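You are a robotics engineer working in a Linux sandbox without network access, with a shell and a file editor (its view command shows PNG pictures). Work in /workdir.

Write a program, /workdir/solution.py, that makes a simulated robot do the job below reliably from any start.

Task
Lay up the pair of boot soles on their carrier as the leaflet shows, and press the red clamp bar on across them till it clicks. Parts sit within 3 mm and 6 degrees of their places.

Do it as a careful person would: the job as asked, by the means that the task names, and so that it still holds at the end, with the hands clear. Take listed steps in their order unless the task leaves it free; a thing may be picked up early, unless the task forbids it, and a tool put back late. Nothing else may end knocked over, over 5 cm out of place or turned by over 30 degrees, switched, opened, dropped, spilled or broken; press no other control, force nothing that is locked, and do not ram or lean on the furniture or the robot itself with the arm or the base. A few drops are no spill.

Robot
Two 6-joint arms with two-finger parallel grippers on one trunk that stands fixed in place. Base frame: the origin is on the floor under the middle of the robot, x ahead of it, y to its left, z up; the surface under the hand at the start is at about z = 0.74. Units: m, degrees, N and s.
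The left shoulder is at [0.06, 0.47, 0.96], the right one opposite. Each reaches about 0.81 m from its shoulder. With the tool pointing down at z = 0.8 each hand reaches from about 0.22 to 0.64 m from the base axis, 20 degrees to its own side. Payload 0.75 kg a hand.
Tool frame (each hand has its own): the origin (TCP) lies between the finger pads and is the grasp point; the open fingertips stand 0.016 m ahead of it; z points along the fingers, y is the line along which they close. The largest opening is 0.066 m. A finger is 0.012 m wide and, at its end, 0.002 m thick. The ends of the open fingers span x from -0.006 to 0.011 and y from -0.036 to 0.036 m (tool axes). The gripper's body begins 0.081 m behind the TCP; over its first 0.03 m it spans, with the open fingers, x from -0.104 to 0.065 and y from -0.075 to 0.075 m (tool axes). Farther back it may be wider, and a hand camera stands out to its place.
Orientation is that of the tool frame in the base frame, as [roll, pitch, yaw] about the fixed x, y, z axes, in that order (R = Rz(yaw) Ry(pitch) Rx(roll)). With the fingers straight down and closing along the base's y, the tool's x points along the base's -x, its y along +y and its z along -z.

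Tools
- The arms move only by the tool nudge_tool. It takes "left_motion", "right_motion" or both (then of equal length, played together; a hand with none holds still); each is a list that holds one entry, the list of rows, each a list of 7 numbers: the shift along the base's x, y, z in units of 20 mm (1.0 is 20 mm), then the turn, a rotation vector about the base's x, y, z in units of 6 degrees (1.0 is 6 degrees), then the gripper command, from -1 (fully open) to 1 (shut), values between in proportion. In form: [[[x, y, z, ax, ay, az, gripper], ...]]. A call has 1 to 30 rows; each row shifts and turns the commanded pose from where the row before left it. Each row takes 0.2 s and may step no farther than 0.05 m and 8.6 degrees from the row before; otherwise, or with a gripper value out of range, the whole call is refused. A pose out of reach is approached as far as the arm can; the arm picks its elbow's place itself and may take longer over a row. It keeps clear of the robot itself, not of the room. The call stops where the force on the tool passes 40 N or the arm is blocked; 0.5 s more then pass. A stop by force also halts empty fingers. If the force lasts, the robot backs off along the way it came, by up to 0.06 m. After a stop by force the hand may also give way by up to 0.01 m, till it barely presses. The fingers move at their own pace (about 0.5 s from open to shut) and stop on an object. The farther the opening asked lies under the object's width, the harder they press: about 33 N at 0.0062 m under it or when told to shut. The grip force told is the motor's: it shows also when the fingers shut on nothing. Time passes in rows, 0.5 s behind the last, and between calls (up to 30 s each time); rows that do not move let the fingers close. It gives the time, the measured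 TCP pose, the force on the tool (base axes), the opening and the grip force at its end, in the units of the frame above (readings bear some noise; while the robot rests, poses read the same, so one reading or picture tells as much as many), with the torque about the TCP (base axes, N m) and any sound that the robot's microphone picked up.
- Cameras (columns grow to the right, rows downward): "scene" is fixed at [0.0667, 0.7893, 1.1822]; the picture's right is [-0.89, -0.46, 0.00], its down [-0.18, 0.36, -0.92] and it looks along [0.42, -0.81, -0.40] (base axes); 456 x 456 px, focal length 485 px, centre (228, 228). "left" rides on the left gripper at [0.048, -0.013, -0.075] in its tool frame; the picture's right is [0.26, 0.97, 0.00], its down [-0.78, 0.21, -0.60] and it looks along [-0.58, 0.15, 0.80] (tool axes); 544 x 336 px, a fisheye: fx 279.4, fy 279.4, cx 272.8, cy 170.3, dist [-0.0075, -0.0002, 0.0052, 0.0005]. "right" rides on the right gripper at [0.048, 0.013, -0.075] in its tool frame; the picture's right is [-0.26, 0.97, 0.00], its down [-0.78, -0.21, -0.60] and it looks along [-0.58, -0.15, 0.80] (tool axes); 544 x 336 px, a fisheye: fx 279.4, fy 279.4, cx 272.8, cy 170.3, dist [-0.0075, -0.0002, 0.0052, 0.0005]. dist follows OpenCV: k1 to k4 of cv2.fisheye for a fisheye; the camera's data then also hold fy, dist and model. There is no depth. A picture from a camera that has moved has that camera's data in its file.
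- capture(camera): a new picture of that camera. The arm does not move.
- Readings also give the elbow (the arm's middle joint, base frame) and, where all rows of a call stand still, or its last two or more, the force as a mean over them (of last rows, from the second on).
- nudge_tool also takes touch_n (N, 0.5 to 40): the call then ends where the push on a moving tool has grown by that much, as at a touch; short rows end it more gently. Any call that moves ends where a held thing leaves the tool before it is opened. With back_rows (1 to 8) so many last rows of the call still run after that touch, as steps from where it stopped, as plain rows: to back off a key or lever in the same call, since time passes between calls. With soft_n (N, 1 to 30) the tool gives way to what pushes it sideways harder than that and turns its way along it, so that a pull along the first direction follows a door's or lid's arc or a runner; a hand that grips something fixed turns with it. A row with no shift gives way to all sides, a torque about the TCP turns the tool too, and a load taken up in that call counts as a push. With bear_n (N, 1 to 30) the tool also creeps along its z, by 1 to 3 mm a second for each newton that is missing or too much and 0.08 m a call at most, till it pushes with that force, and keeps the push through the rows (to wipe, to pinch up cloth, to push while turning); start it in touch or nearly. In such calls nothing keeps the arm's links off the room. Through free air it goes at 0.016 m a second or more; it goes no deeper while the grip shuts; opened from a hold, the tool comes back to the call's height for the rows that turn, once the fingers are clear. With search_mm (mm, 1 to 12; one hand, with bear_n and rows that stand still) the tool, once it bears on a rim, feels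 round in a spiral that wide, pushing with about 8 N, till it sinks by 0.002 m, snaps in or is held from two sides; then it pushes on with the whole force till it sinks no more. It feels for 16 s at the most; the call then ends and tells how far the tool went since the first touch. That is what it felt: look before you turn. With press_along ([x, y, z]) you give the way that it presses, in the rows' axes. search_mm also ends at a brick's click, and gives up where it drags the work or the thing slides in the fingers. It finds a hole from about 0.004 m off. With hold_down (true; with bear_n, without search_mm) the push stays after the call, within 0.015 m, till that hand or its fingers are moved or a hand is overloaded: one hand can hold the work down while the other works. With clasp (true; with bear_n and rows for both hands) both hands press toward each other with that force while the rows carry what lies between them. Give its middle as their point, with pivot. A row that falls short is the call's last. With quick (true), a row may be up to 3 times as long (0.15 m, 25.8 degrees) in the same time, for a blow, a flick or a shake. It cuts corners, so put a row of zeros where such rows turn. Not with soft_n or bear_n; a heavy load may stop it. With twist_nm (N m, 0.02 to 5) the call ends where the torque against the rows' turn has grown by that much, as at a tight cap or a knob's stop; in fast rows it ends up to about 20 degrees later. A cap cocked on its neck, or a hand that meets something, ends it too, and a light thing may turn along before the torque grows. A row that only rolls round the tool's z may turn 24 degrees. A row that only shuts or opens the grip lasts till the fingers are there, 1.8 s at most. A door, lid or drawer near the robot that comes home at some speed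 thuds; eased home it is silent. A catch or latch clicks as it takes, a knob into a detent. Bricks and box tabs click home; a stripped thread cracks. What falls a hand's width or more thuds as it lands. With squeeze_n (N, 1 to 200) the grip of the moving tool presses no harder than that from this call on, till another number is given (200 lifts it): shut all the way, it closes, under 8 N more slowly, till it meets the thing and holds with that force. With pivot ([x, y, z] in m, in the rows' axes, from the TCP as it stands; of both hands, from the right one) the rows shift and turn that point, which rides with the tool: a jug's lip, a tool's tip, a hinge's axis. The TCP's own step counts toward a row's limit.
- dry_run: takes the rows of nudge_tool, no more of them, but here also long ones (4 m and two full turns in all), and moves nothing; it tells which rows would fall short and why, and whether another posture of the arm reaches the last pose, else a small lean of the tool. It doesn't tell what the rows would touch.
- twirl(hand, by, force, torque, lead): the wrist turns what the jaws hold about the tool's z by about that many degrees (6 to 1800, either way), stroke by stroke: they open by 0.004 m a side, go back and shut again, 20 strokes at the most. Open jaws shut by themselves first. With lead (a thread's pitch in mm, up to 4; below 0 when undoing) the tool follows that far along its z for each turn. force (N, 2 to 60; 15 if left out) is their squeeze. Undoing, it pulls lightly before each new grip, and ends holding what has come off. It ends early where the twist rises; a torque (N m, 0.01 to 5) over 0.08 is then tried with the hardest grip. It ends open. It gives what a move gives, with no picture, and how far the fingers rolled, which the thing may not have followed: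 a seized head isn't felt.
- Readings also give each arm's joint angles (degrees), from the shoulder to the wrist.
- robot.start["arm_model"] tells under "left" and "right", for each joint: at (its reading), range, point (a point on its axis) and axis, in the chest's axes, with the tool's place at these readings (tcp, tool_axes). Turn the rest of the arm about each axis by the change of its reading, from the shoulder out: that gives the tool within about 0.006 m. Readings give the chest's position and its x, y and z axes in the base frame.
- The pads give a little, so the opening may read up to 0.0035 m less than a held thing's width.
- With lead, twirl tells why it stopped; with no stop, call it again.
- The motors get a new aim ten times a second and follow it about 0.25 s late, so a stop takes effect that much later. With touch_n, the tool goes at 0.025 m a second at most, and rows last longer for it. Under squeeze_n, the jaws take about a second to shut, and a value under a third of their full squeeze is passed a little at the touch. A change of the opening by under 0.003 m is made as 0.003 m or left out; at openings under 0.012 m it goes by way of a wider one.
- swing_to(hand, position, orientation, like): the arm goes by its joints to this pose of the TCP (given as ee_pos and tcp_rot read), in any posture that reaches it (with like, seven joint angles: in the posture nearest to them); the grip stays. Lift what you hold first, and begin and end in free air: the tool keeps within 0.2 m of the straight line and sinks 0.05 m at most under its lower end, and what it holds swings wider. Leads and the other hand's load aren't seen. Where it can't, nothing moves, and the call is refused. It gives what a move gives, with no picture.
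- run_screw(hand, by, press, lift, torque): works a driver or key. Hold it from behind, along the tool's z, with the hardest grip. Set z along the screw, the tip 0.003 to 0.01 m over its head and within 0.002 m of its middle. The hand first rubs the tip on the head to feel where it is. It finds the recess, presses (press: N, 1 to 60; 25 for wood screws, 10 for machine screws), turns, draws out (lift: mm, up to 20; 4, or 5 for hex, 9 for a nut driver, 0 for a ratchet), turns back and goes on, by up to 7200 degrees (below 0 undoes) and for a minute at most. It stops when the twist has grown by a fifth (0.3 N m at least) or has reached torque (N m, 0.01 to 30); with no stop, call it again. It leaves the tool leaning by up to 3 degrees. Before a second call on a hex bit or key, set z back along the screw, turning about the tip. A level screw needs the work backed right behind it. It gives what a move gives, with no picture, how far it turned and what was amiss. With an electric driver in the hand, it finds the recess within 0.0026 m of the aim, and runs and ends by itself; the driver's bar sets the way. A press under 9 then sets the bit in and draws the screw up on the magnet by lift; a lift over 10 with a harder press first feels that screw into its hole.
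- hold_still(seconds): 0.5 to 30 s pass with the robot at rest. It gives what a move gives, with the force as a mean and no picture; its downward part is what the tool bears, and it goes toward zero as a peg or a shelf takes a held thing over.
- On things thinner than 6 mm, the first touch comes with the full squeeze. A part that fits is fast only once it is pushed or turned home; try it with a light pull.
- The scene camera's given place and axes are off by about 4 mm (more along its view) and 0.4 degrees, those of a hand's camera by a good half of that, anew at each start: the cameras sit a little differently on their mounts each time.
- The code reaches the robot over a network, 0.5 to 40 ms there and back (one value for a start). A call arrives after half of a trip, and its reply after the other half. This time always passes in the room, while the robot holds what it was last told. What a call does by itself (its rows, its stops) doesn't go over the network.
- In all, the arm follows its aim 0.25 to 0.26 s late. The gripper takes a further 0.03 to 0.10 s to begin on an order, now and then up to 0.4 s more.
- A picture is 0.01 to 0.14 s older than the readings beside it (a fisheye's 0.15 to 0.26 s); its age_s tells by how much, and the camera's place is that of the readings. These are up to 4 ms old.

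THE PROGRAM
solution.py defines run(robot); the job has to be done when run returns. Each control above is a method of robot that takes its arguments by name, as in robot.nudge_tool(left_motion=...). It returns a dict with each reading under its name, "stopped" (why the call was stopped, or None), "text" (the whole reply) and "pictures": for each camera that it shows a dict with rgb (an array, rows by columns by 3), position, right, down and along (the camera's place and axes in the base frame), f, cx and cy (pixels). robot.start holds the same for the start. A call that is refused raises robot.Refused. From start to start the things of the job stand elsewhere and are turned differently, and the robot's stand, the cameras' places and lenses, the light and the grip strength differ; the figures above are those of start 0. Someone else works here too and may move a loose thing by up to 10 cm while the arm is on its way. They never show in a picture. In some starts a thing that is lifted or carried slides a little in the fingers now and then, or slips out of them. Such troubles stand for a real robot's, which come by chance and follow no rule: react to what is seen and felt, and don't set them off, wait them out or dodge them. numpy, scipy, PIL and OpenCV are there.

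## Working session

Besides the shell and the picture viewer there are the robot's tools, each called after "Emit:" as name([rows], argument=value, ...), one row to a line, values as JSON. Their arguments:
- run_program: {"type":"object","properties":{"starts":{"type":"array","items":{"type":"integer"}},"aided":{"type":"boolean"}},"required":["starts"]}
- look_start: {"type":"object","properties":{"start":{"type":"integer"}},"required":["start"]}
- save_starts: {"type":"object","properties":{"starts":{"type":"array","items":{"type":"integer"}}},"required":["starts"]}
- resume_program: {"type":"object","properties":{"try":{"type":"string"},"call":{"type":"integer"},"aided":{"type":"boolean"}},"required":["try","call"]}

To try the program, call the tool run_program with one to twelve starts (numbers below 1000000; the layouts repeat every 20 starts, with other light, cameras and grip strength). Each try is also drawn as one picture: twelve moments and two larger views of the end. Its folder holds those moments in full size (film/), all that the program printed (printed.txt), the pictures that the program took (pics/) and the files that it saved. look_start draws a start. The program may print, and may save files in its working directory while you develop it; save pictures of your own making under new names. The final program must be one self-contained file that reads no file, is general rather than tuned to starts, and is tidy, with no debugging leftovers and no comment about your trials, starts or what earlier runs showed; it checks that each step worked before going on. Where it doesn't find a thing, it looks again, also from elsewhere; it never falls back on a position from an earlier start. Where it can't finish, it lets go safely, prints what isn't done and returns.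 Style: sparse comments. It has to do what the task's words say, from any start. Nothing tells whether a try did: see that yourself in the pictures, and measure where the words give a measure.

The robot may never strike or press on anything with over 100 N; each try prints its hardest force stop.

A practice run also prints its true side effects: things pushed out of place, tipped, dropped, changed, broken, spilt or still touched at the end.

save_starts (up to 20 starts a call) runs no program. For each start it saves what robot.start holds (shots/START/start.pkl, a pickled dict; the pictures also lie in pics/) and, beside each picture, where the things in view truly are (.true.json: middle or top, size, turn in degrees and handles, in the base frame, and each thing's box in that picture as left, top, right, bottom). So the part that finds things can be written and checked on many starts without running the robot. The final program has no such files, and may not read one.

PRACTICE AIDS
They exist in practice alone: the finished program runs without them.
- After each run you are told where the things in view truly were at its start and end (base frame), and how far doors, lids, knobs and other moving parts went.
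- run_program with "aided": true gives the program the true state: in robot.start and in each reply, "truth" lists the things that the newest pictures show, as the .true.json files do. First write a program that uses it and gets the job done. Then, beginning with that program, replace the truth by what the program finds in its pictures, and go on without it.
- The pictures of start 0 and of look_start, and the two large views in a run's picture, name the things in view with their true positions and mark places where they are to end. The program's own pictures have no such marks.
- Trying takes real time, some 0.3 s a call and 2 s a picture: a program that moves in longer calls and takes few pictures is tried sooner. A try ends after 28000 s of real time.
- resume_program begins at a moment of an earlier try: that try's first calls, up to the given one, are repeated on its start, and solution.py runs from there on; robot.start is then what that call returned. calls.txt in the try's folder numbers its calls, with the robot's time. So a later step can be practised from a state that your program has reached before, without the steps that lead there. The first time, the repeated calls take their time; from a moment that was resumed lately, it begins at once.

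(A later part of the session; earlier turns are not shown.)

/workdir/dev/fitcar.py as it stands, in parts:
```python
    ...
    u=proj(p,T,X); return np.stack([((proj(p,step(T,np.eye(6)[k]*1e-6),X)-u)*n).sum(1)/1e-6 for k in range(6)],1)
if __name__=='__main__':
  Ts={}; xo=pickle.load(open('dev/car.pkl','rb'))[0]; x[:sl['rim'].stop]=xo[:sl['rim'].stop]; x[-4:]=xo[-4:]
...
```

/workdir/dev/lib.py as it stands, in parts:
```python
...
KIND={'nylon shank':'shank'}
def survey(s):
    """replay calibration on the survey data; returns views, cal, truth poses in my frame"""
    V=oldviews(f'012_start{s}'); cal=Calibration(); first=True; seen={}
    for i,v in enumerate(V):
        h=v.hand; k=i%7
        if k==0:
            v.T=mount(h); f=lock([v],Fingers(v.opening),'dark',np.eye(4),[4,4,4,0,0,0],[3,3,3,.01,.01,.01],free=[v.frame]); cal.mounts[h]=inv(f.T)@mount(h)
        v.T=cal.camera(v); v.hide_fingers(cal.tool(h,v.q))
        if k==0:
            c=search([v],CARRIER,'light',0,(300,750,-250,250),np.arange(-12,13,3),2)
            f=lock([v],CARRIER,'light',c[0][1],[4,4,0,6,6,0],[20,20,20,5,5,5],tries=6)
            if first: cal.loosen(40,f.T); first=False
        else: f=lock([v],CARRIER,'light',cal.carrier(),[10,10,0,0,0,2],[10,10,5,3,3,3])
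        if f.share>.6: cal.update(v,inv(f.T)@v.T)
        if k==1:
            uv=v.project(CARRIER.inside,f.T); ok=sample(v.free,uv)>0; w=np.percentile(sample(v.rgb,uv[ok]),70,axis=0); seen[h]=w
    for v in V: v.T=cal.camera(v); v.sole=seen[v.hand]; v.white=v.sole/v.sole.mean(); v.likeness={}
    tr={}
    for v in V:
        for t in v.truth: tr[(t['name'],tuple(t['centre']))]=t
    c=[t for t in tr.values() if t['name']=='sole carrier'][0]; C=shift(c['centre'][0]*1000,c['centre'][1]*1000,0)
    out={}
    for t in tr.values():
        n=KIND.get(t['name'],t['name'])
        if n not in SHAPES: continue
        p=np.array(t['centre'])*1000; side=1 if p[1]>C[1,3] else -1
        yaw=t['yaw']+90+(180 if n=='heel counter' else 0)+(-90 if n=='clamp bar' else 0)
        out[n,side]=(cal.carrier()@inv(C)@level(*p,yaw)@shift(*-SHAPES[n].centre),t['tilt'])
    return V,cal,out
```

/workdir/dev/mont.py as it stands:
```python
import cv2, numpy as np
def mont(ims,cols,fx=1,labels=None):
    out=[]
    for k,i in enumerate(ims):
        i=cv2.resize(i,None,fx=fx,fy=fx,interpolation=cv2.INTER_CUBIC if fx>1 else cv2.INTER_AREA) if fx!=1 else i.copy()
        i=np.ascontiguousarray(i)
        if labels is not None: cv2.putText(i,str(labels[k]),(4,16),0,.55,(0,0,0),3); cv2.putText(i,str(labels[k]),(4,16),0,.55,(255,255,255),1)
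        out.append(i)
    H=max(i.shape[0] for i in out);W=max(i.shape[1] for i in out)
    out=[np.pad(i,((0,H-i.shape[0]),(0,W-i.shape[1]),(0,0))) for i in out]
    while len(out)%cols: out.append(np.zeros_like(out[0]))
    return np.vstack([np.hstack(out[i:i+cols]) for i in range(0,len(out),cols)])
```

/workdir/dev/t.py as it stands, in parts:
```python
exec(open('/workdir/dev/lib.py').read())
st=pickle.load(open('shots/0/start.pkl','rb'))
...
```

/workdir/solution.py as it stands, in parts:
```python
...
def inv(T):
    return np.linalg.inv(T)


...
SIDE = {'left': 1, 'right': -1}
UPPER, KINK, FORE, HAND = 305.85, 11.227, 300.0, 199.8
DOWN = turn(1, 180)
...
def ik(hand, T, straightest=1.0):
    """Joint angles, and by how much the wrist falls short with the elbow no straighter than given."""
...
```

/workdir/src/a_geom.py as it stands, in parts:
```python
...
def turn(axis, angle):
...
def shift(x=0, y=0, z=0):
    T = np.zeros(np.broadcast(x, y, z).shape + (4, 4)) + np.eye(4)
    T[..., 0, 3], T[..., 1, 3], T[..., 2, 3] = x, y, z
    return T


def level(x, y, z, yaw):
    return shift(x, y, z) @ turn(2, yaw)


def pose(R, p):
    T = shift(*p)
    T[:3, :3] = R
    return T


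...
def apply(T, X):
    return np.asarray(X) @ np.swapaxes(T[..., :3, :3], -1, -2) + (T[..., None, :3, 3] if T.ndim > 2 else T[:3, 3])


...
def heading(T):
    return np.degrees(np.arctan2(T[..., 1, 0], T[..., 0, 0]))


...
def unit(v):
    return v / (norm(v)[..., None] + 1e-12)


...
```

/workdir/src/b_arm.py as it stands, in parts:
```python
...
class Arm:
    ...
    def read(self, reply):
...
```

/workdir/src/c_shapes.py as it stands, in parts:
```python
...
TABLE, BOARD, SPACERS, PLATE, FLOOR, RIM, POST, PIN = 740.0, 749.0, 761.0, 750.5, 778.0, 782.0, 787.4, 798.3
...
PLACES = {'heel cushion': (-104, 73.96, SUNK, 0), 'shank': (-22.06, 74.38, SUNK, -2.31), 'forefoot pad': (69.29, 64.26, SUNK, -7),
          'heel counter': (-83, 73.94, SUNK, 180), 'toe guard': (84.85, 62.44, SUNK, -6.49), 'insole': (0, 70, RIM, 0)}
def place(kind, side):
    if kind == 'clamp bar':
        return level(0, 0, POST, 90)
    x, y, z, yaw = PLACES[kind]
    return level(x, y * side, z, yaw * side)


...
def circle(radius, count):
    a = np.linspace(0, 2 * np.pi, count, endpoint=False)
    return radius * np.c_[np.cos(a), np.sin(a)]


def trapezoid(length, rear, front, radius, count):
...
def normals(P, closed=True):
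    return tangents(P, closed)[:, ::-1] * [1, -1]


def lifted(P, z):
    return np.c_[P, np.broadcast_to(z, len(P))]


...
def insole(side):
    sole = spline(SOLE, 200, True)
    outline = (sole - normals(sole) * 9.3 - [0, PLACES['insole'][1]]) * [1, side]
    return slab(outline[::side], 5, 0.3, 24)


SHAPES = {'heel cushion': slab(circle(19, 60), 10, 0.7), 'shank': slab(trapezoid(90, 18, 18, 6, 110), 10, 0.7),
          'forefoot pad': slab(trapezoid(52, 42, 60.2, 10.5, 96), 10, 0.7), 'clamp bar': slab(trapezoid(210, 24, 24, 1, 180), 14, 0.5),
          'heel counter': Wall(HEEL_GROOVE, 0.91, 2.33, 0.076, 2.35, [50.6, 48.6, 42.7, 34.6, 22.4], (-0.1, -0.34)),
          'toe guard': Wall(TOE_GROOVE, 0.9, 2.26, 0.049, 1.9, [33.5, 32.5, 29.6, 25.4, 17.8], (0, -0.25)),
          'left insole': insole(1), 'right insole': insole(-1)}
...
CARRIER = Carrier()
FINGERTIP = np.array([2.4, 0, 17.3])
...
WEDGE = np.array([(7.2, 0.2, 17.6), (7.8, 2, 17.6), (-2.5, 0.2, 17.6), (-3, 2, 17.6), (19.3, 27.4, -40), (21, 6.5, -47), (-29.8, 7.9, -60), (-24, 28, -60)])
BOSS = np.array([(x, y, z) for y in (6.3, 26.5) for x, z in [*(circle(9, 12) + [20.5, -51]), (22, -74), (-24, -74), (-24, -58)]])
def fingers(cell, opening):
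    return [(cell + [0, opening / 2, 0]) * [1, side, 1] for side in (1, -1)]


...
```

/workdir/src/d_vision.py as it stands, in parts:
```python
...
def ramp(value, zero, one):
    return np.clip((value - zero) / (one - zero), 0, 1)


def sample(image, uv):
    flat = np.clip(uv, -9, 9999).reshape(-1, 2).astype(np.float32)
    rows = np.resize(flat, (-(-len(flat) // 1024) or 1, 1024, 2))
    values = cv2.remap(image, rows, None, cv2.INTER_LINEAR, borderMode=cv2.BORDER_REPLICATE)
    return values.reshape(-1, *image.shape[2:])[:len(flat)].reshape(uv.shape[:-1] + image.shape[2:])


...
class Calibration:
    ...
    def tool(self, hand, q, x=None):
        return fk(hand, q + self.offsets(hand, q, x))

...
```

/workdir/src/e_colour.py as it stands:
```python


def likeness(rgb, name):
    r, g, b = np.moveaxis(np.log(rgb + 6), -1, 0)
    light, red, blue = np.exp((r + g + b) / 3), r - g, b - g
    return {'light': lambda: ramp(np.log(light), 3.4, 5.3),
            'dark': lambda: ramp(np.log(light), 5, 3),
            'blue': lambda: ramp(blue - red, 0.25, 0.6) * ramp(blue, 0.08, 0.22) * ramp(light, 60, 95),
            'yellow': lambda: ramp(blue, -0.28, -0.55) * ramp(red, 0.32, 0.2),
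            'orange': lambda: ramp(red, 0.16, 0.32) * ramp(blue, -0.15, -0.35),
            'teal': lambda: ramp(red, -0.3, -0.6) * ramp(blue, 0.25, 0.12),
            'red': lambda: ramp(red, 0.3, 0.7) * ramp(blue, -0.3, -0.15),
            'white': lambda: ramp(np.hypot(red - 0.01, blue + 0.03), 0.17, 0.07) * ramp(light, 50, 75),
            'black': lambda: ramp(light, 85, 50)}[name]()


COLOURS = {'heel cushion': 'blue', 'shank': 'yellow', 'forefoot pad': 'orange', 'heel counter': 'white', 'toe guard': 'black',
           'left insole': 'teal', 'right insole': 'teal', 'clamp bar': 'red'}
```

View /workdir/v/a.png

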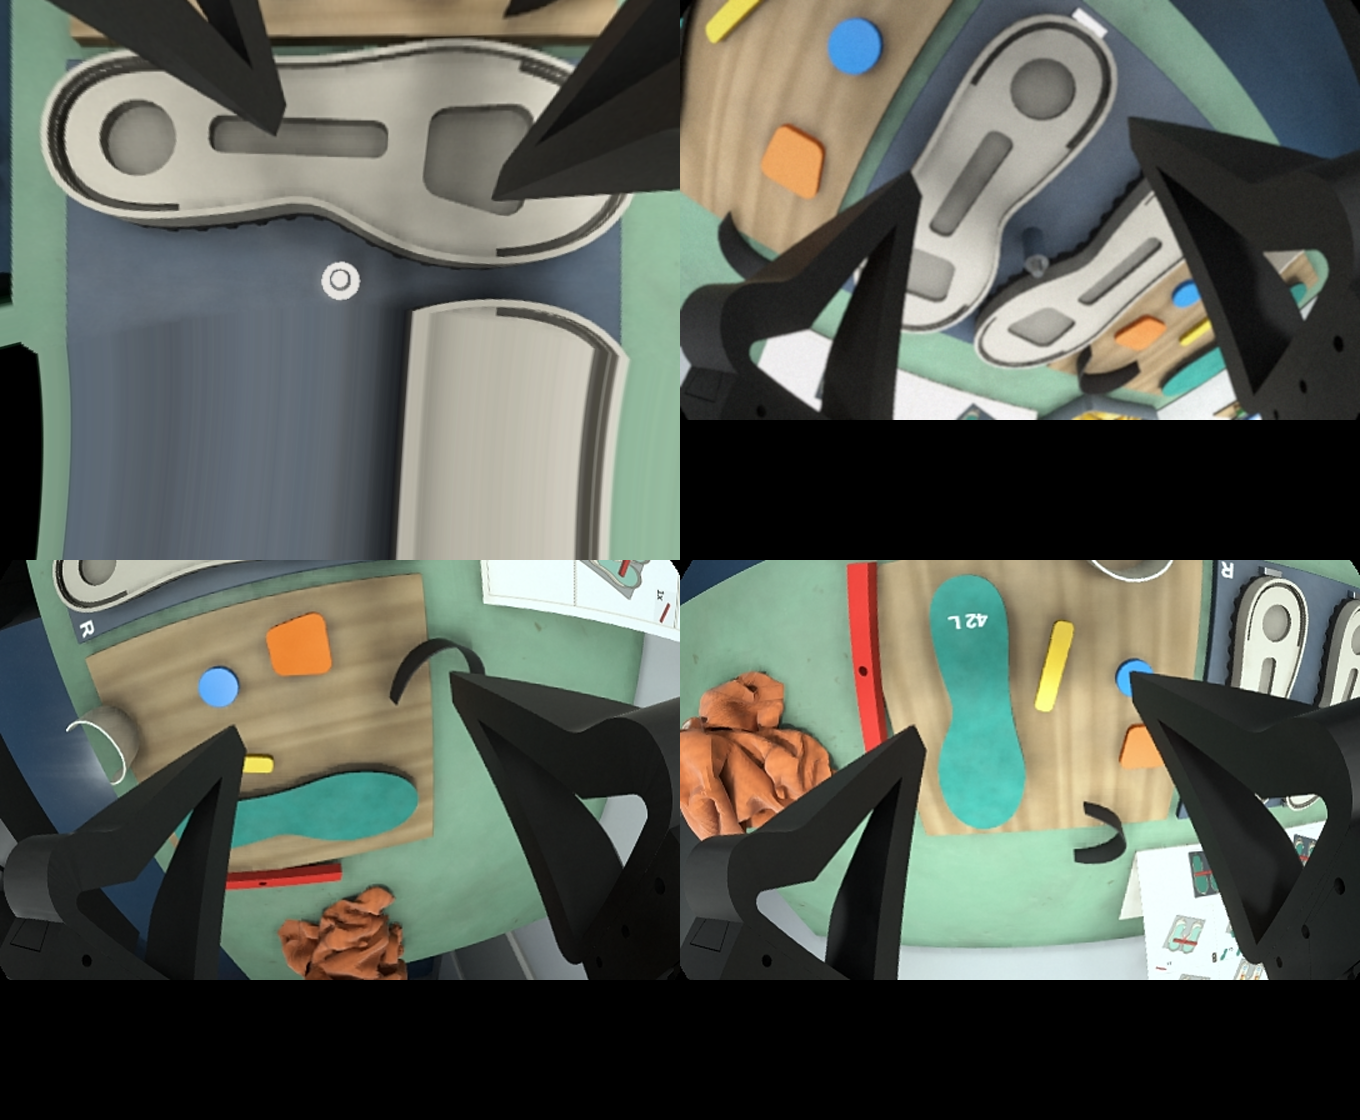

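```bash
cd /workdir && sed -i 's/normals(sole) \* 9.3/normals(sole) * 9/' src/c_shapes.py && python3 - <<'E'
s=open('src/e_colour.py').read()
s=s[:s.index('\n\nCOLOURS')]
open('src/e_colour.py','w').write(s)
E
cat > src/f_plan.py <<'E'


# ---------------------------------------------------------------- room for the hand


def cloud(cells, spacing):
    """Points along the edges and diagonals of convex cells."""
    P = []
    for cell in cells:
        a, b = (cell[k] for k in np.triu_indices(len(cell), 1))
        P.append((a + (b - a) * np.linspace(0, 1, 40)[:, None, None]).reshape(-1, 3))
    P = np.vstack(P)
    return P[np.unique(np.round(P / spacing), axis=0, return_index=True)[1]]


def box(x, y, z):
    return np.stack(np.meshgrid(x, y, z), -1).reshape(-1, 3).astype(float)


FINGER = np.vstack([WEDGE, cloud([WEDGE], 6), cloud([BOSS], 16)])
BODY = [box((-20, 20), (-75, 75), (-81, -111)), box((30, 66), (-35, 35), (-68, -111)), box((-104, -60), (-25, 25), (-93, -111))]
BODY = np.vstack(BODY + [cloud(BODY, 22)])


def hand_points(opening):
    return np.vstack(fingers(FINGER, opening) + [BODY])


class Relief:
    """Height of whatever stands at each spot, from polygons with their heights."""
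    CELL, CORNER, SIZE = 2, np.array([-200, -900]), (900, 640)

    def __init__(self, patches, ground):
        self.maps = {0: np.full(self.SIZE, ground, np.float32)}
        for height, polygon in sorted(patches, key=lambda patch: patch[0]):
            cv2.fillPoly(self.maps[0], [((polygon[:, :2] - self.CORNER) / self.CELL * 16).astype(np.int32)], float(height), 8, 4)

    def clearance(self, X, margin=0):
        """How far the lowest of some points lies over all that is within a margin of it."""
        if margin not in self.maps:
            self.maps[margin] = cv2.dilate(self.maps[0], cv2.getStructuringElement(cv2.MORPH_ELLIPSE, (margin // self.CELL * 2 + 1,) * 2))
        j, i = np.moveaxis(np.rint((X[..., :2] - self.CORNER) / self.CELL).astype(int), -1, 0)
        return (X[..., 2] - self.maps[margin][i.clip(0, self.SIZE[0] - 1), j.clip(0, self.SIZE[1] - 1)]).min(-1)


def patches(cells, T):
    placed = [apply(T, cell).astype(np.float32) for cell in cells]
    return [(P[:, 2].max(), cv2.convexHull(P[:, :2].copy())[:, 0]) for P in placed]


def fixtures(carrier):
    """The carrier, and room left for the leaflet and other things that lie behind and beside the boards."""
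    inner = CARRIER.sole - normals(CARRIER.sole) * 3.5
    rim = np.vstack([CARRIER.sole, CARRIER.sole[:1], inner[:1], inner[::-1]])
    flat = [(z, P * [1, side]) for side in (1, -1) for z, P in ((FLOOR, CARRIER.sole), (RIM, rim))]
    flat += [(PLATE, trapezoid(330, 270, 270, 1, 200)), (POST + 1, circle(9.5, 16)), (PIN, circle(4.5, 12))]
    strip = lambda x, y0, y1: np.array([(x, y0), (900, y0), (900, y1), (x, y1)])
    flat += [(760 + 1.3 * k, strip(235 + k, -300, 200)) for k in range(0, 180, 15)] + [(790, strip(235, -700, 700))]
    flat += [(815, strip(-300, 530 * side, 900 * side)) for side in (1, -1)]
    return [(z, apply(carrier, lifted(P, 0))) for z, P in flat]


def strain(hand, T):
    """How near a pose of the tool takes the joints to their limits; infinite where it is out of reach."""
    _, upper, elbow, forearm, pitch, roll = np.moveaxis(ik(hand, T)[0], -1, 0)
    near = np.array([ramp(upper, 55, 67), ramp(elbow - KINK, 40, 10), ramp(abs(forearm), 80, 150),
                     ramp(pitch, 30, 10), ramp(pitch, 105, 120), ramp(abs(roll), 148, 168)])
    return np.where((near >= 1).any(0), np.inf, (near ** 2).sum(0))


def awkwardness(hand, tools, opening, relief):
    """Cost of working at each of some poses of the tool."""
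    cost = strain(hand, tools) + strain(hand, shift(z=45) @ tools)
    able = np.isfinite(cost)
    X = apply(tools[able], hand_points(opening))
    tight, loose = relief.clearance(X, 2), relief.clearance(X, 6)
    cost[able] += np.where(tight < -1.5, np.inf, ramp(loose, 0, -6) + 2 * ramp(relief.clearance(X[:, -len(BODY):], 6), 15, 0))
    return cost


# ---------------------------------------------------------------- the parts and how to hold them

#        colour, width between the fingers, depth of its seat, turns that leave it alike
KINDS = {'heel cushion': ('blue', 38, 6, range(0, 360, 15)), 'shank': ('yellow', 18, 6, (0, 180)), 'forefoot pad': ('orange', 55, 6, (0,)),
         'heel counter': ('white', 3, 6, (0,)), 'toe guard': ('black', 3, 6, (0,)), 'insole': ('teal', 57, 0, (0,)),
         'clamp bar': ('red', 24, PIN - POST, (0, 180))}


def pinches(kind, side, shape):
    """Frames whose y is a line to close along and whose origin is for the lowest corner of the fingers, with their costs."""
    if isinstance(shape, Wall):
        found = []
        for k in range(6, 43, 3):
            n, z = np.r_[shape.normal[k], 0], max(shape.height[k] - 15, 12)
            up, along = unit(n * shape.flare + [0, 0, 1]), np.cross([0, 0, 1], n)
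            found.append((pose(np.c_[along, np.cross(up, along), up], np.r_[shape.base[k], z] + n * shape.flare * z), ((k - 24) / 24) ** 2))
        return found
    return {'heel cushion': [(level(0, 0, 4.6, yaw), 0) for yaw in range(0, 180, 15)],
            'shank': [(level(x, 0, 4.6, 0), (x / 25) ** 2) for x in (-20, -10, 0, 10, 20)],
            'forefoot pad': [(level(0, 0, 4.6, 90), 0)] + [(level(12.4, 0, 4.6, yaw), 0.4) for yaw in (-10, 10)],
            'insole': [(level(-22, 5.6 * side, 0, 0), 0), (level(-34, 5.1 * side, 0, 3 * side), 0.3)],
            'clamp bar': [(level(x, 0, 4, 0), (x / 45) ** 2) for x in range(-60, 61, 20)]}[kind]


class Part:
    def __init__(self, kind, side):
        self.kind, self.side = kind, side
        self.name = {1: 'left ', -1: 'right ', 0: ''}[side] + kind
        self.shape = SHAPES.get(self.name) or SHAPES[kind]
        self.colour, self.width, self.depth, self.turns = KINDS[kind]
        self.opening = min(self.width + 15, 66)
        self.place = place(kind, side)
        self.pose, self.seated = None, False
        self.grasps, self.costs = self.ways_to_hold()

    def ways_to_hold(self):
        """Poses of the tool in the part's frame. Those cost least that give the hand's camera a full view from above."""
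        frames, costs = map(np.array, zip(*pinches(self.kind, self.side, self.shape)))
        k, flip, lean = (a.ravel() for a in np.meshgrid(range(len(frames)), (0, 180), np.arange(-50, 46, 5)))
        tips = shift(-0.1 * lean, 0, 5 * abs(np.sin(np.radians(lean))))
        tools = frames[k] @ turn(2, flip) @ tips @ turn(1, lean) @ DOWN @ shift(*-FINGERTIP)
        X = apply(inv(tools), self.shape.points) - [47.7, 0, -74.8]
        ahead = np.degrees(np.arctan2(-X[..., 0], X[..., 2]))
        shown = ((ahead < 68) & ((ahead > 27) | (ahead > 5) & (abs(X[..., 1]) < self.width / 2 + 2))).mean(1)
        cost = costs[k] + ((lean - 20) / 40) ** 2 + (lean / 45) ** 2 + 2 * (1 - shown) ** 2
        free = Relief(patches(self.shape.cells, np.eye(4)), -99).clearance(apply(tools, hand_points(self.opening)), 2) > 0
        return tools[free], cost[free]

    def places(self, carrier):
        return carrier @ self.place @ turn(2, np.array(self.turns))


def stations(part, carrier, relief):
    """Free spots where a part can be put down to be taken anew: on a board, or, for an insole, across the soles."""
    if part.kind == 'insole':
        spots = [(x, y, yaw + way) for x in (-52, -46, -40, 42, 48) for y in range(-60, 61, 20) for yaw in (-10, 0, 10) for way in (-90, 90)]
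    else:
        side = part.side or np.sign(apply(inv(carrier), part.pose[:3, 3])[1])
        spots = [(x, y * side, yaw) for x in (-60, 0, 60) for y in (225, 265, 305) for yaw in range(0, 360, 30)]
    x, y, yaw = np.transpose(spots)
    T = carrier @ level(x, y, 0, yaw) @ shift(*-part.shape.centre[:2])
    height = -relief.clearance(apply(T, lifted(np.vstack([part.shape.points, part.shape.inside])[:, :2], 0)), 4)
    return (shift(z=height) @ T)[height < (RIM + 5.5 if part.kind == 'insole' else BOARD + 1)]


def plan(part, carrier, relief, held=None):
    """The cheapest hand and grasp, and where to take the part with them: to its place, or to a station on the way there."""
    def costs(poses, hands=SIDE, grasps=part.grasps, own=part.costs / 2):
        tools = (poses[:, None] @ grasps).reshape(-1, 4, 4)
        return np.stack([awkwardness(hand, tools, part.opening, relief).reshape(len(poses), -1) + own for hand in hands], 1)

    goals = part.places(carrier)
    lands = shift(z=min(part.depth, 1.5)) @ goals
    first = ([held[0]], held[1][None], 0) if held else (list(SIDE), part.grasps, part.costs / 2)
    start = 0 if held else costs(part.pose[None])
    total = start + costs(lands, *first)
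    if total.min() > 4.5 + 2 * bool(held):
        halts = stations(part, carrier, relief)
        at_halts = costs(halts)
        onward = (at_halts + costs(lands).min(0)).min((1, 2), initial=np.inf) + 3
        onward = np.minimum(onward, (at_halts + (at_halts + onward[:, None, None]).min(0, initial=np.inf)).min((1, 2), initial=np.inf) + 3)
        total = np.vstack([total, start + (costs(halts, *first) if held else at_halts) + onward[:, None, None]])
        goals = np.vstack([goals, halts])
    goal, hand, grasp = np.unravel_index(total.argmin(), total.shape)
    return total.min(), first[0][hand], first[1][grasp], goals[goal], goal < len(lands)
E
cat > dev/tplan.py <<'E'
exec(open('/workdir/dev/lib.py').read())
def truth_layout(s):
    tr={}
    for f in glob.glob(f'/workdir/shots/{s}/**/*.true.json',recursive=True):
        d=json.load(open(f)); d=d if isinstance(d,list) else d.get('things',d)
        for t in d: tr[(t['name'],tuple(t['centre']))]=t
    c=[t for t in tr.values() if t['name']=='sole carrier'][0]; C=shift(c['centre'][0]*1000,c['centre'][1]*1000,0); out={}
    for t in tr.values():
        n=KIND.get(t['name'],t['name'])
        if n not in SHAPES: continue
        p=np.array(t['centre'])*1000; side='left ' if p[1]>C[1,3] else 'right '
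        yaw=t['yaw']+90+(180 if n=='heel counter' else 0)+(-90 if n=='clamp bar' else 0)
        T=level(*p,yaw)@shift(*-SHAPES[n].centre); T[2,3]=SPACERS if 'insole' in n else BOARD
        out[n if 'insole' in n or 'bar' in n else side+n]=T
    return C,out
def lean(g): return np.degrees(np.arctan2(g[2,0],-g[2,2]))
if __name__=='__main__':
  parts=[Part(k,s) for k in PLACES for s in (1,-1)]+[Part('clamp bar',0)]
  print([len(p.grasps) for p in parts],len(hand_points(20)))
  for s in map(int,sys.argv[1:]):
    C,tr=truth_layout(s); o=[]; t=time.time()
    for p in parts: p.pose=tr.get(p.name)
    for p in parts:
        if p.pose is None: o.append('?'); p.pose=C@p.place; continue
        R=Relief(fixtures(C)+[x for q in parts if q is not p and q.pose is not None for x in patches(q.shape.cells,q.pose)],BOARD); w=''
        for k in range(4):
            c,h,g,goal,final=plan(p,C,R)
            if k==0: w='%.1f'%c
            if not np.isfinite(c): break
            w+='%s%.0f'%(h[0],lean(g)); p.pose=goal
            if final: break
        o.append(w); p.pose=C@p.place
    print(s,C[:2,3].astype(int),' '.join(o),'%.0fs'%(time.time()-t),flush=True)
E
time python3 dev/tplan.py 0 1 3 17
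```

```text
[480, 480, 200, 200, 120, 120, 344, 344, 454, 454, 80, 80, 269] 519Traceback (most recent call last):
  File "/workdir/dev/tplan.py", line 27, in <module>
    c,h,g,goal,final=plan(p,C,R)
                     ~~~~^^^^^^^
  File "/workdir/src/f_plan.py", line 159, in plan
    at_halts = costs(halts)
  File "/workdir/src/f_plan.py", line 150, in costs
    return np.stack([awkwardness(hand, tools, part.opening, relief).reshape(len(poses), -1) + own for hand in hands], 1)
                     ~~~~~~~~~~~~~~~~~~~~~~~~~~~~~~~~~~~~~~~~~~~~~~~~~~~~~~^^^^^^^^^^^^^^^^
ValueError: cannot reshape array of size 0 into shape (0,newaxis)

real	0m1.634s
user	0m1.347s
sys	0m0.395s
```

```bash
cd /workdir && sed -i 's/reshape(len(poses), -1) + own/reshape(len(poses), len(grasps)) + own/' src/f_plan.py && time python3 dev/tplan.py 0 1 3 17
```

```text
[480, 480, 200, 200, 120, 120, 344, 344, 454, 454, 80, 80, 269] 519
0 [488   0] 0.2l10 0.2r10 0.2l10 0.8r10 0.8l25 0.9r25 0.4l5 0.4r5 1.6l35 1.6r35 inf inf 0.7r25 1s
1 [538 -50] 0.2l10 0.2r10 0.5l25 0.2r10 7.5l-50 4.5r25r30 0.4l5 0.4r5 8.8l30l45 2.1r35 inf inf 1.9r-20 2s
3 [488 100] 0.2l10 0.2r10 0.2l10 2.7r35 0.2l10 inf 0.5l5 0.5r5 1.0l20 4.4r40 inf 1.2l-10 5.6r10l30 2s
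17 [588 -50] 0.2l15 0.2r10 1.4l35 0.2r15 inf 4.8r-40 0.5l10 0.5r5 inf 4.6r-40 inf inf 6.2r-25 3s
real	0m7.692s
user	0m6.262s
sys	0m1.577s
```

```bash
cd /workdir && cat > dev/t.py <<'E'
__name__='x'
exec(open('/workdir/dev/tplan.py').read())
parts=[Part(k,s) for k in PLACES for s in (1,-1)]+[Part('clamp bar',0)]
C,tr=truth_layout(3); ims=[]
for i in (5,10):
    for k,p in enumerate(parts): p.pose=tr[p.name] if k>=i else C@p.place
    p=parts[i]; R=Relief(fixtures(C)+[x for q in parts if q is not p for x in patches(q.shape.cells,q.pose)],BOARD)
    S=stations(p,C,R); print(len(S),[(apply(inv(C),T[:3,3]).round(),heading(T).round()) for T in S[:5]])
    m=R.maps[0][250:750,230:520]; ims.append(cv2.applyColorMap(((m-745)*3).clip(0,255).astype(np.uint8),cv2.COLORMAP_JET)[::-1])
    for h in SIDE:
        print(h,awkwardness(h,p.pose@p.grasps,p.opening,R).min(),awkwardness(h,shift(z=1.5)@C@p.place@p.grasps,p.opening,R).min(),strain(h,C@p.place@p.grasps).min())
cv2.imwrite('v/a.png',mont(ims,2,2))
E
python3 dev/t.py
```

```text
50 [(array([   0., -225.,  749.]), np.float64(0.0)), (array([  -0., -225.,  749.]), np.float64(30.0)), (array([  -0., -225.,  749.]), np.float64(60.0)), (array([  -0., -225.,  749.]), np.float64(90.0)), (array([  -0., -225.,  749.]), np.float64(120.0))]
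left inf 0.1646118014019014 0.08644870773069359
right 0.0 inf inf
0 []
left inf 0.0 0.0
right 0.0 inf inf
```

View /workdir/v/a.png

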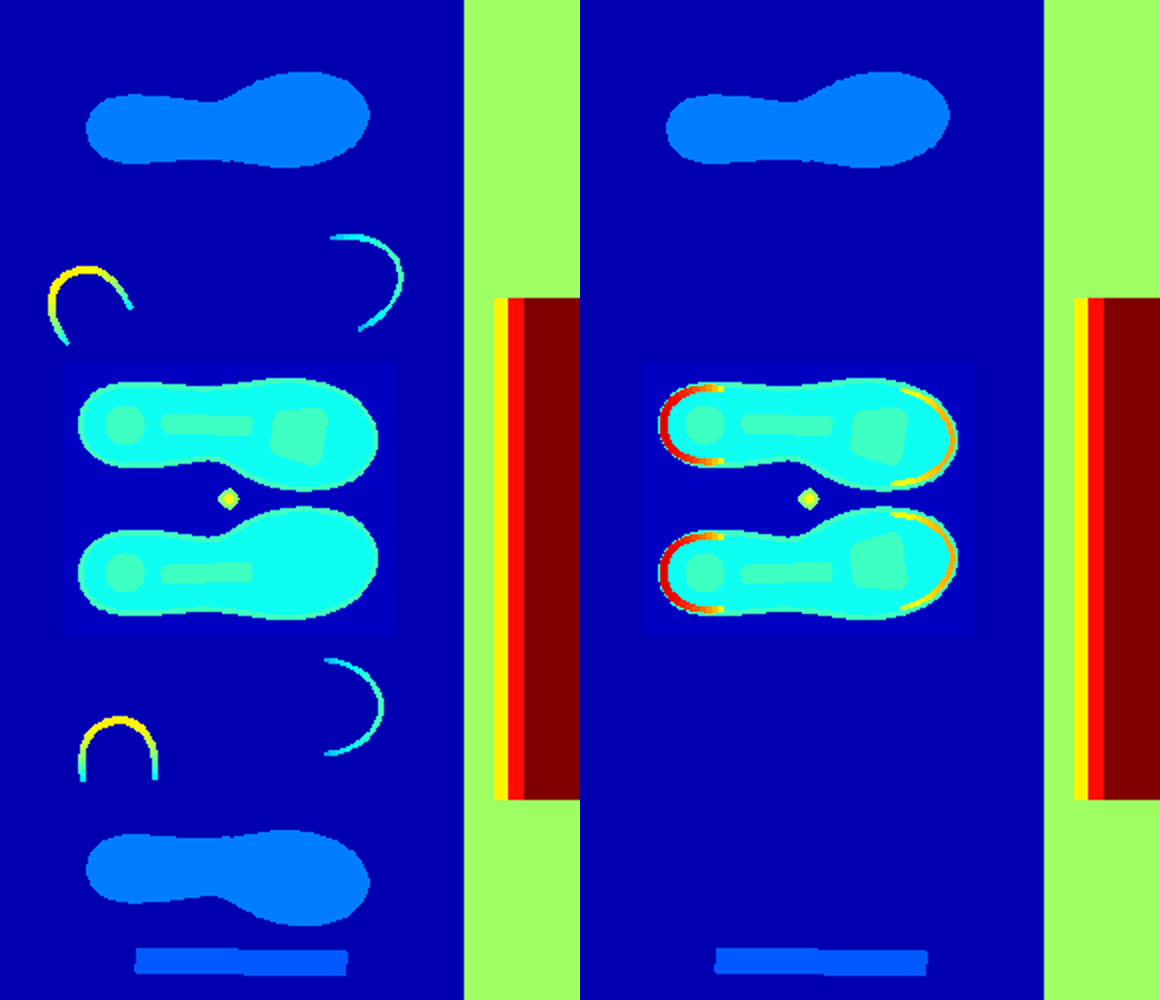

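```bash
cd /workdir && cat > dev/t.py <<'E'
__name__='x'
exec(open('/workdir/dev/tplan.py').read())
parts=[Part(k,s) for k in PLACES for s in (1,-1)]+[Part('clamp bar',0)]
C=np.eye(4)
from scipy.spatial import cKDTree
obs=np.vstack([apply(p.place,p.shape.points) for p in parts[6:10]]); obs=obs[obs[:,2]>781][:,:2]
obs=np.vstack([obs,circle(9,30),[[0,0]]])
p=parts[10]; o=p.shape.rings[:,1,:2]; cnt=(o*10).astype(np.float32)
m=np.zeros((800,800),np.uint8); cv2.fillPoly(m,[(o*2+400).astype(np.int32)],1); sd=(cv2.distanceTransform(1-m,cv2.DIST_L2,5)-cv2.distanceTransform(m,cv2.DIST_L2,5))/2
for way in (-90,90):
  for xs in (np.arange(-90,-20),np.arange(20,90)):
    r=[]
    for y in range(-100,101,20):
        x,yaw=(a.ravel() for a in np.meshgrid(xs,way+np.arange(-45,46,2)))
        T=level(x,y,0,yaw)@shift(22,-5.6,0)
        d=sample(sd,apply(inv(T),lifted(obs,0))[...,:2]*2+400).min(1); k=d.argmax(); r.append('%d:(%d,%d)%.1f'%(y,x[k],yaw[k],d[k]))
    print(way,' '.join(r))
E
python3 dev/t.py
```

```text
-90 -100:(-22,-75)8.3 -80:(-24,-71)8.3 -60:(-38,-83)4.4 -40:(-35,-81)2.7 -20:(-37,-81)2.8 0:(-41,-81)2.7 20:(-41,-83)-0.6 40:(-42,-83)-4.5 60:(-48,-81)-6.6 80:(-52,-81)-7.1 100:(-27,-97)-5.8
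-90 -100:(20,-47)12.1 -80:(41,-95)3.5 -60:(51,-87)3.0 -40:(49,-87)4.2 -20:(47,-89)6.2 0:(45,-91)8.1 20:(45,-87)3.7 40:(45,-85)-2.9 60:(55,-91)-8.4 80:(20,-131)-8.3 100:(45,-135)-4.1
90 -100:(-24,113)-5.8 -80:(-56,93)-6.3 -60:(-58,89)-6.3 -40:(-50,91)-2.7 -20:(-48,89)4.0 0:(-46,89)8.8 20:(-45,89)6.0 40:(-45,87)4.7 60:(-46,87)5.2 80:(-28,71)8.4 100:(-21,71)8.5
90 -100:(32,89)-9.9 -80:(51,101)-10.1 -60:(46,99)-8.5 -40:(45,99)-3.4 -20:(44,97)2.9 0:(43,99)5.1 20:(39,97)4.3 40:(38,95)3.0 60:(42,91)2.9 80:(32,99)3.7 100:(20,105)5.7
```

```bash
cd /workdir && python3 - <<'E'
s=open('src/f_plan.py').read()
a=s.index('def stations'); b=s.index('def plan')
s=s[:a]+'''def stations(part, carrier, relief):
    """Free spots where a part can be put down to be taken anew: on a board, or, for an insole, across the soles."""
    T = np.array([level(x, y * side, 0, yaw) for side in (1, -1) for x, y in ((-70, 195), (0, 195), (-60, 235), (0, 235), (60, 235), (-60, 285), (0, 285))
                  for yaw in range(0, 360, 30)]) @ shift(*-part.shape.centre[:2])
    top = lambda T, margin: -relief.clearance(apply(carrier @ T, lifted(np.vstack([part.shape.points, part.shape.inside])[:, :2], 0)), margin)
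    T = shift(z=BOARD) @ T[(top(T, 8) < BOARD + 2) & (abs(apply(T, part.shape.foot)[..., 1]).min(1) > 160)]
    if part.kind == 'insole':
        x, y, yaw = np.transpose(CROSSINGS)
        across = level(x, y * part.side, 0, yaw * part.side) @ shift(22, -5.6 * part.side)
        T = np.vstack([T, shift(z=top(across, 0)) @ across])
    return carrier @ T[T[:, 2, 3] < POST]


'''+s[b:]
s=s.replace("""

def pinches""","""# where the left insole's waist can lie, with the insole across both soles between the post and the walls
CROSSINGS = [(-47, -10, 89), (-46, 0, 89), (-45, 10, 89), (-45, 20, 89), (-45, 40, 87), (-46, 60, 87), (45, 0, -91), (47, -20, -89)]


def pinches""",1)
s=s.replace("[(level(12.4, 0, 4.6, yaw), 0.4) for yaw in (-10, 10)]","[\n                (level(15.5 - 17.6 * np.tan(np.radians(abs(yaw))), 0, 4.6, yaw), (yaw / 18) ** 2) for yaw in (-24, -17, -10, 10, 17, 24)]")
open('src/f_plan.py','w').write(s)
E
time python3 dev/tplan.py $(seq 0 19)
```

```text
[480, 480, 200, 200, 271, 271, 344, 344, 454, 454, 80, 80, 269] 519
0 [488   0] 0.2l10 0.2r10 0.2l10 0.8r10 0.7l25 0.8r25 0.4l5 0.4r5 1.6l35 1.6r35 6.1r-15l5 5.5l15r5 0.7r25 1s
1 [538 -50] 0.2l10 0.2r10 0.5l25 0.2r10 6.5l40 4.4r25r30 0.4l5 0.4r5 9.3l35l45 2.1r35 6.6r-0r35 9.5l45r-0 1.9r-20 5s
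2 [488   0] 0.2l10 0.2r10 0.2l10 0.2r10 0.7l25 1.0r25 0.4l5 0.4r5 1.6l35 3.1r35 6.0r15l5 5.5l15r5 0.7r25 1s
3 [488 100] 0.2l10 0.2r10 0.2l10 2.7r35 0.2l10 6.8r-45 0.5l5 0.5r5 1.0l20 4.4r40 7.7r40l10 1.2l-10 5.7r30 2s
4 [488 -50] 0.2l10 0.2r10 0.2l15 inf 1.6l35 0.5r25 0.4l5 0.5r10 2.7l40 1.4r25 3.6r-20 6.2l15r5 0.4r15 1s
5 [488  50] 0.2l10 0.2r10 0.2l10 0.2r15 0.5l25 1.6r35 0.4l5 0.5r10 1.3l25 2.7r40 6.6r20l10 3.8l-20 1.6r30 1s
6 [538  50] 0.2l10 0.2r10 0.2l10 2.3r20 1.4l30 7.0r-45 0.4l5 0.4r5 2.0l35 9.4r35r45 11.4r35l10 6.6l-0l35 6.9r10r40 3s
7 [438   0] 0.2l10 0.2r10 0.2l10 0.2r10 0.2l15 0.2r15 0.4l5 0.4r5 1.1l25 4.6r10r25 4.5r-5l-0 4.4l-5r-0 0.4r15 3s
8 [538   0] 0.2l10 0.2r10 0.2l15 0.2r15 2.1l35 2.3r35 0.4l5 0.4r5 3.2l40 3.2r40 12.1r-20l25l10 10.9l25r20r10 5.1r5r35 2s
9 [488   0] 0.2l10 0.2r10 0.2l10 0.2r10 0.7l25 0.7r25 0.5l10 0.4r5 1.6l35 5.1r20r35 6.0r15l5 5.5l15r5 0.7r25 3s
10 [488  50] 0.2l10 0.2r10 0.2l10 0.2r15 0.5l25 1.6r35 0.4l5 0.5r10 1.3l25 5.9r15r45 6.6r20l10 3.8l-20 1.6r30 2s
11 [488   0] 0.2l10 0.2r10 0.2l10 0.2r10 0.7l25 2.7r25 0.4l5 0.4r5 1.6l35 5.4r25r35 6.0r-15l5 5.5l15r5 0.7r25 3s
12 [488   0] 0.2l10 0.2r10 0.2l10 0.2r10 0.7l25 0.7r25 0.4l5 0.4r5 1.6l35 5.3r25r35 6.0r15l5 5.5l15r5 0.7r25 3s
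13 [538   0] 0.2l10 0.2r10 0.2l15 0.2r15 2.3l35 1.8r35 0.5l10 0.4r5 3.2l40 7.5r25r45 11.9r20l25l10 10.9l25r20r10 4.6r-20 3s
14 [ 488 -100] 0.2l10 0.2r10 0.8l30 0.2r10 4.5l15r35 0.2r10 0.5l5 0.4r5 5.4l-40 1.0r20 1.2r-10 6.8l40r-0 0.3r10 3s
15 [488 100] 0.2l10 0.2r10 0.2l10 0.9r25 0.2l10 4.5r15l35 0.5l5 0.5r5 1.0l20 4.0r40 7.7r40l10 1.2l-10 5.7r30 3s
16 [438 -50] 0.2l10 0.2r10 0.2l10 0.8r10 0.7l25 0.2r10 0.4l5 0.5r10 5.2l20l35 0.8r20 1.6r-10 5.1l20r-0 0.6r15 3s
17 [588 -50] 0.2l15 0.2r10 1.4l35 0.2r15 inf 4.8r-40 0.5l10 0.5r5 inf 4.6r-40 inf inf 6.2r-25 4s
18 [538  50] 0.2l10 0.2r10 0.2l10 0.8r20 1.2l35 4.6r40 0.4l5 0.5r10 2.0l35 5.6r-40 11.4r30l10 6.6l-0l35 7.2r10r40 3s
19 [488 -50] 0.2l10 0.2r10 0.4l10 0.2r10 1.6l35 0.5r25 0.4l5 0.4r5 2.7l40 5.0r25r25 3.8r-20 6.2l15r5 0.8r10 2s
real	0m52.642s
user	0m42.266s
sys	0m10.498s
```

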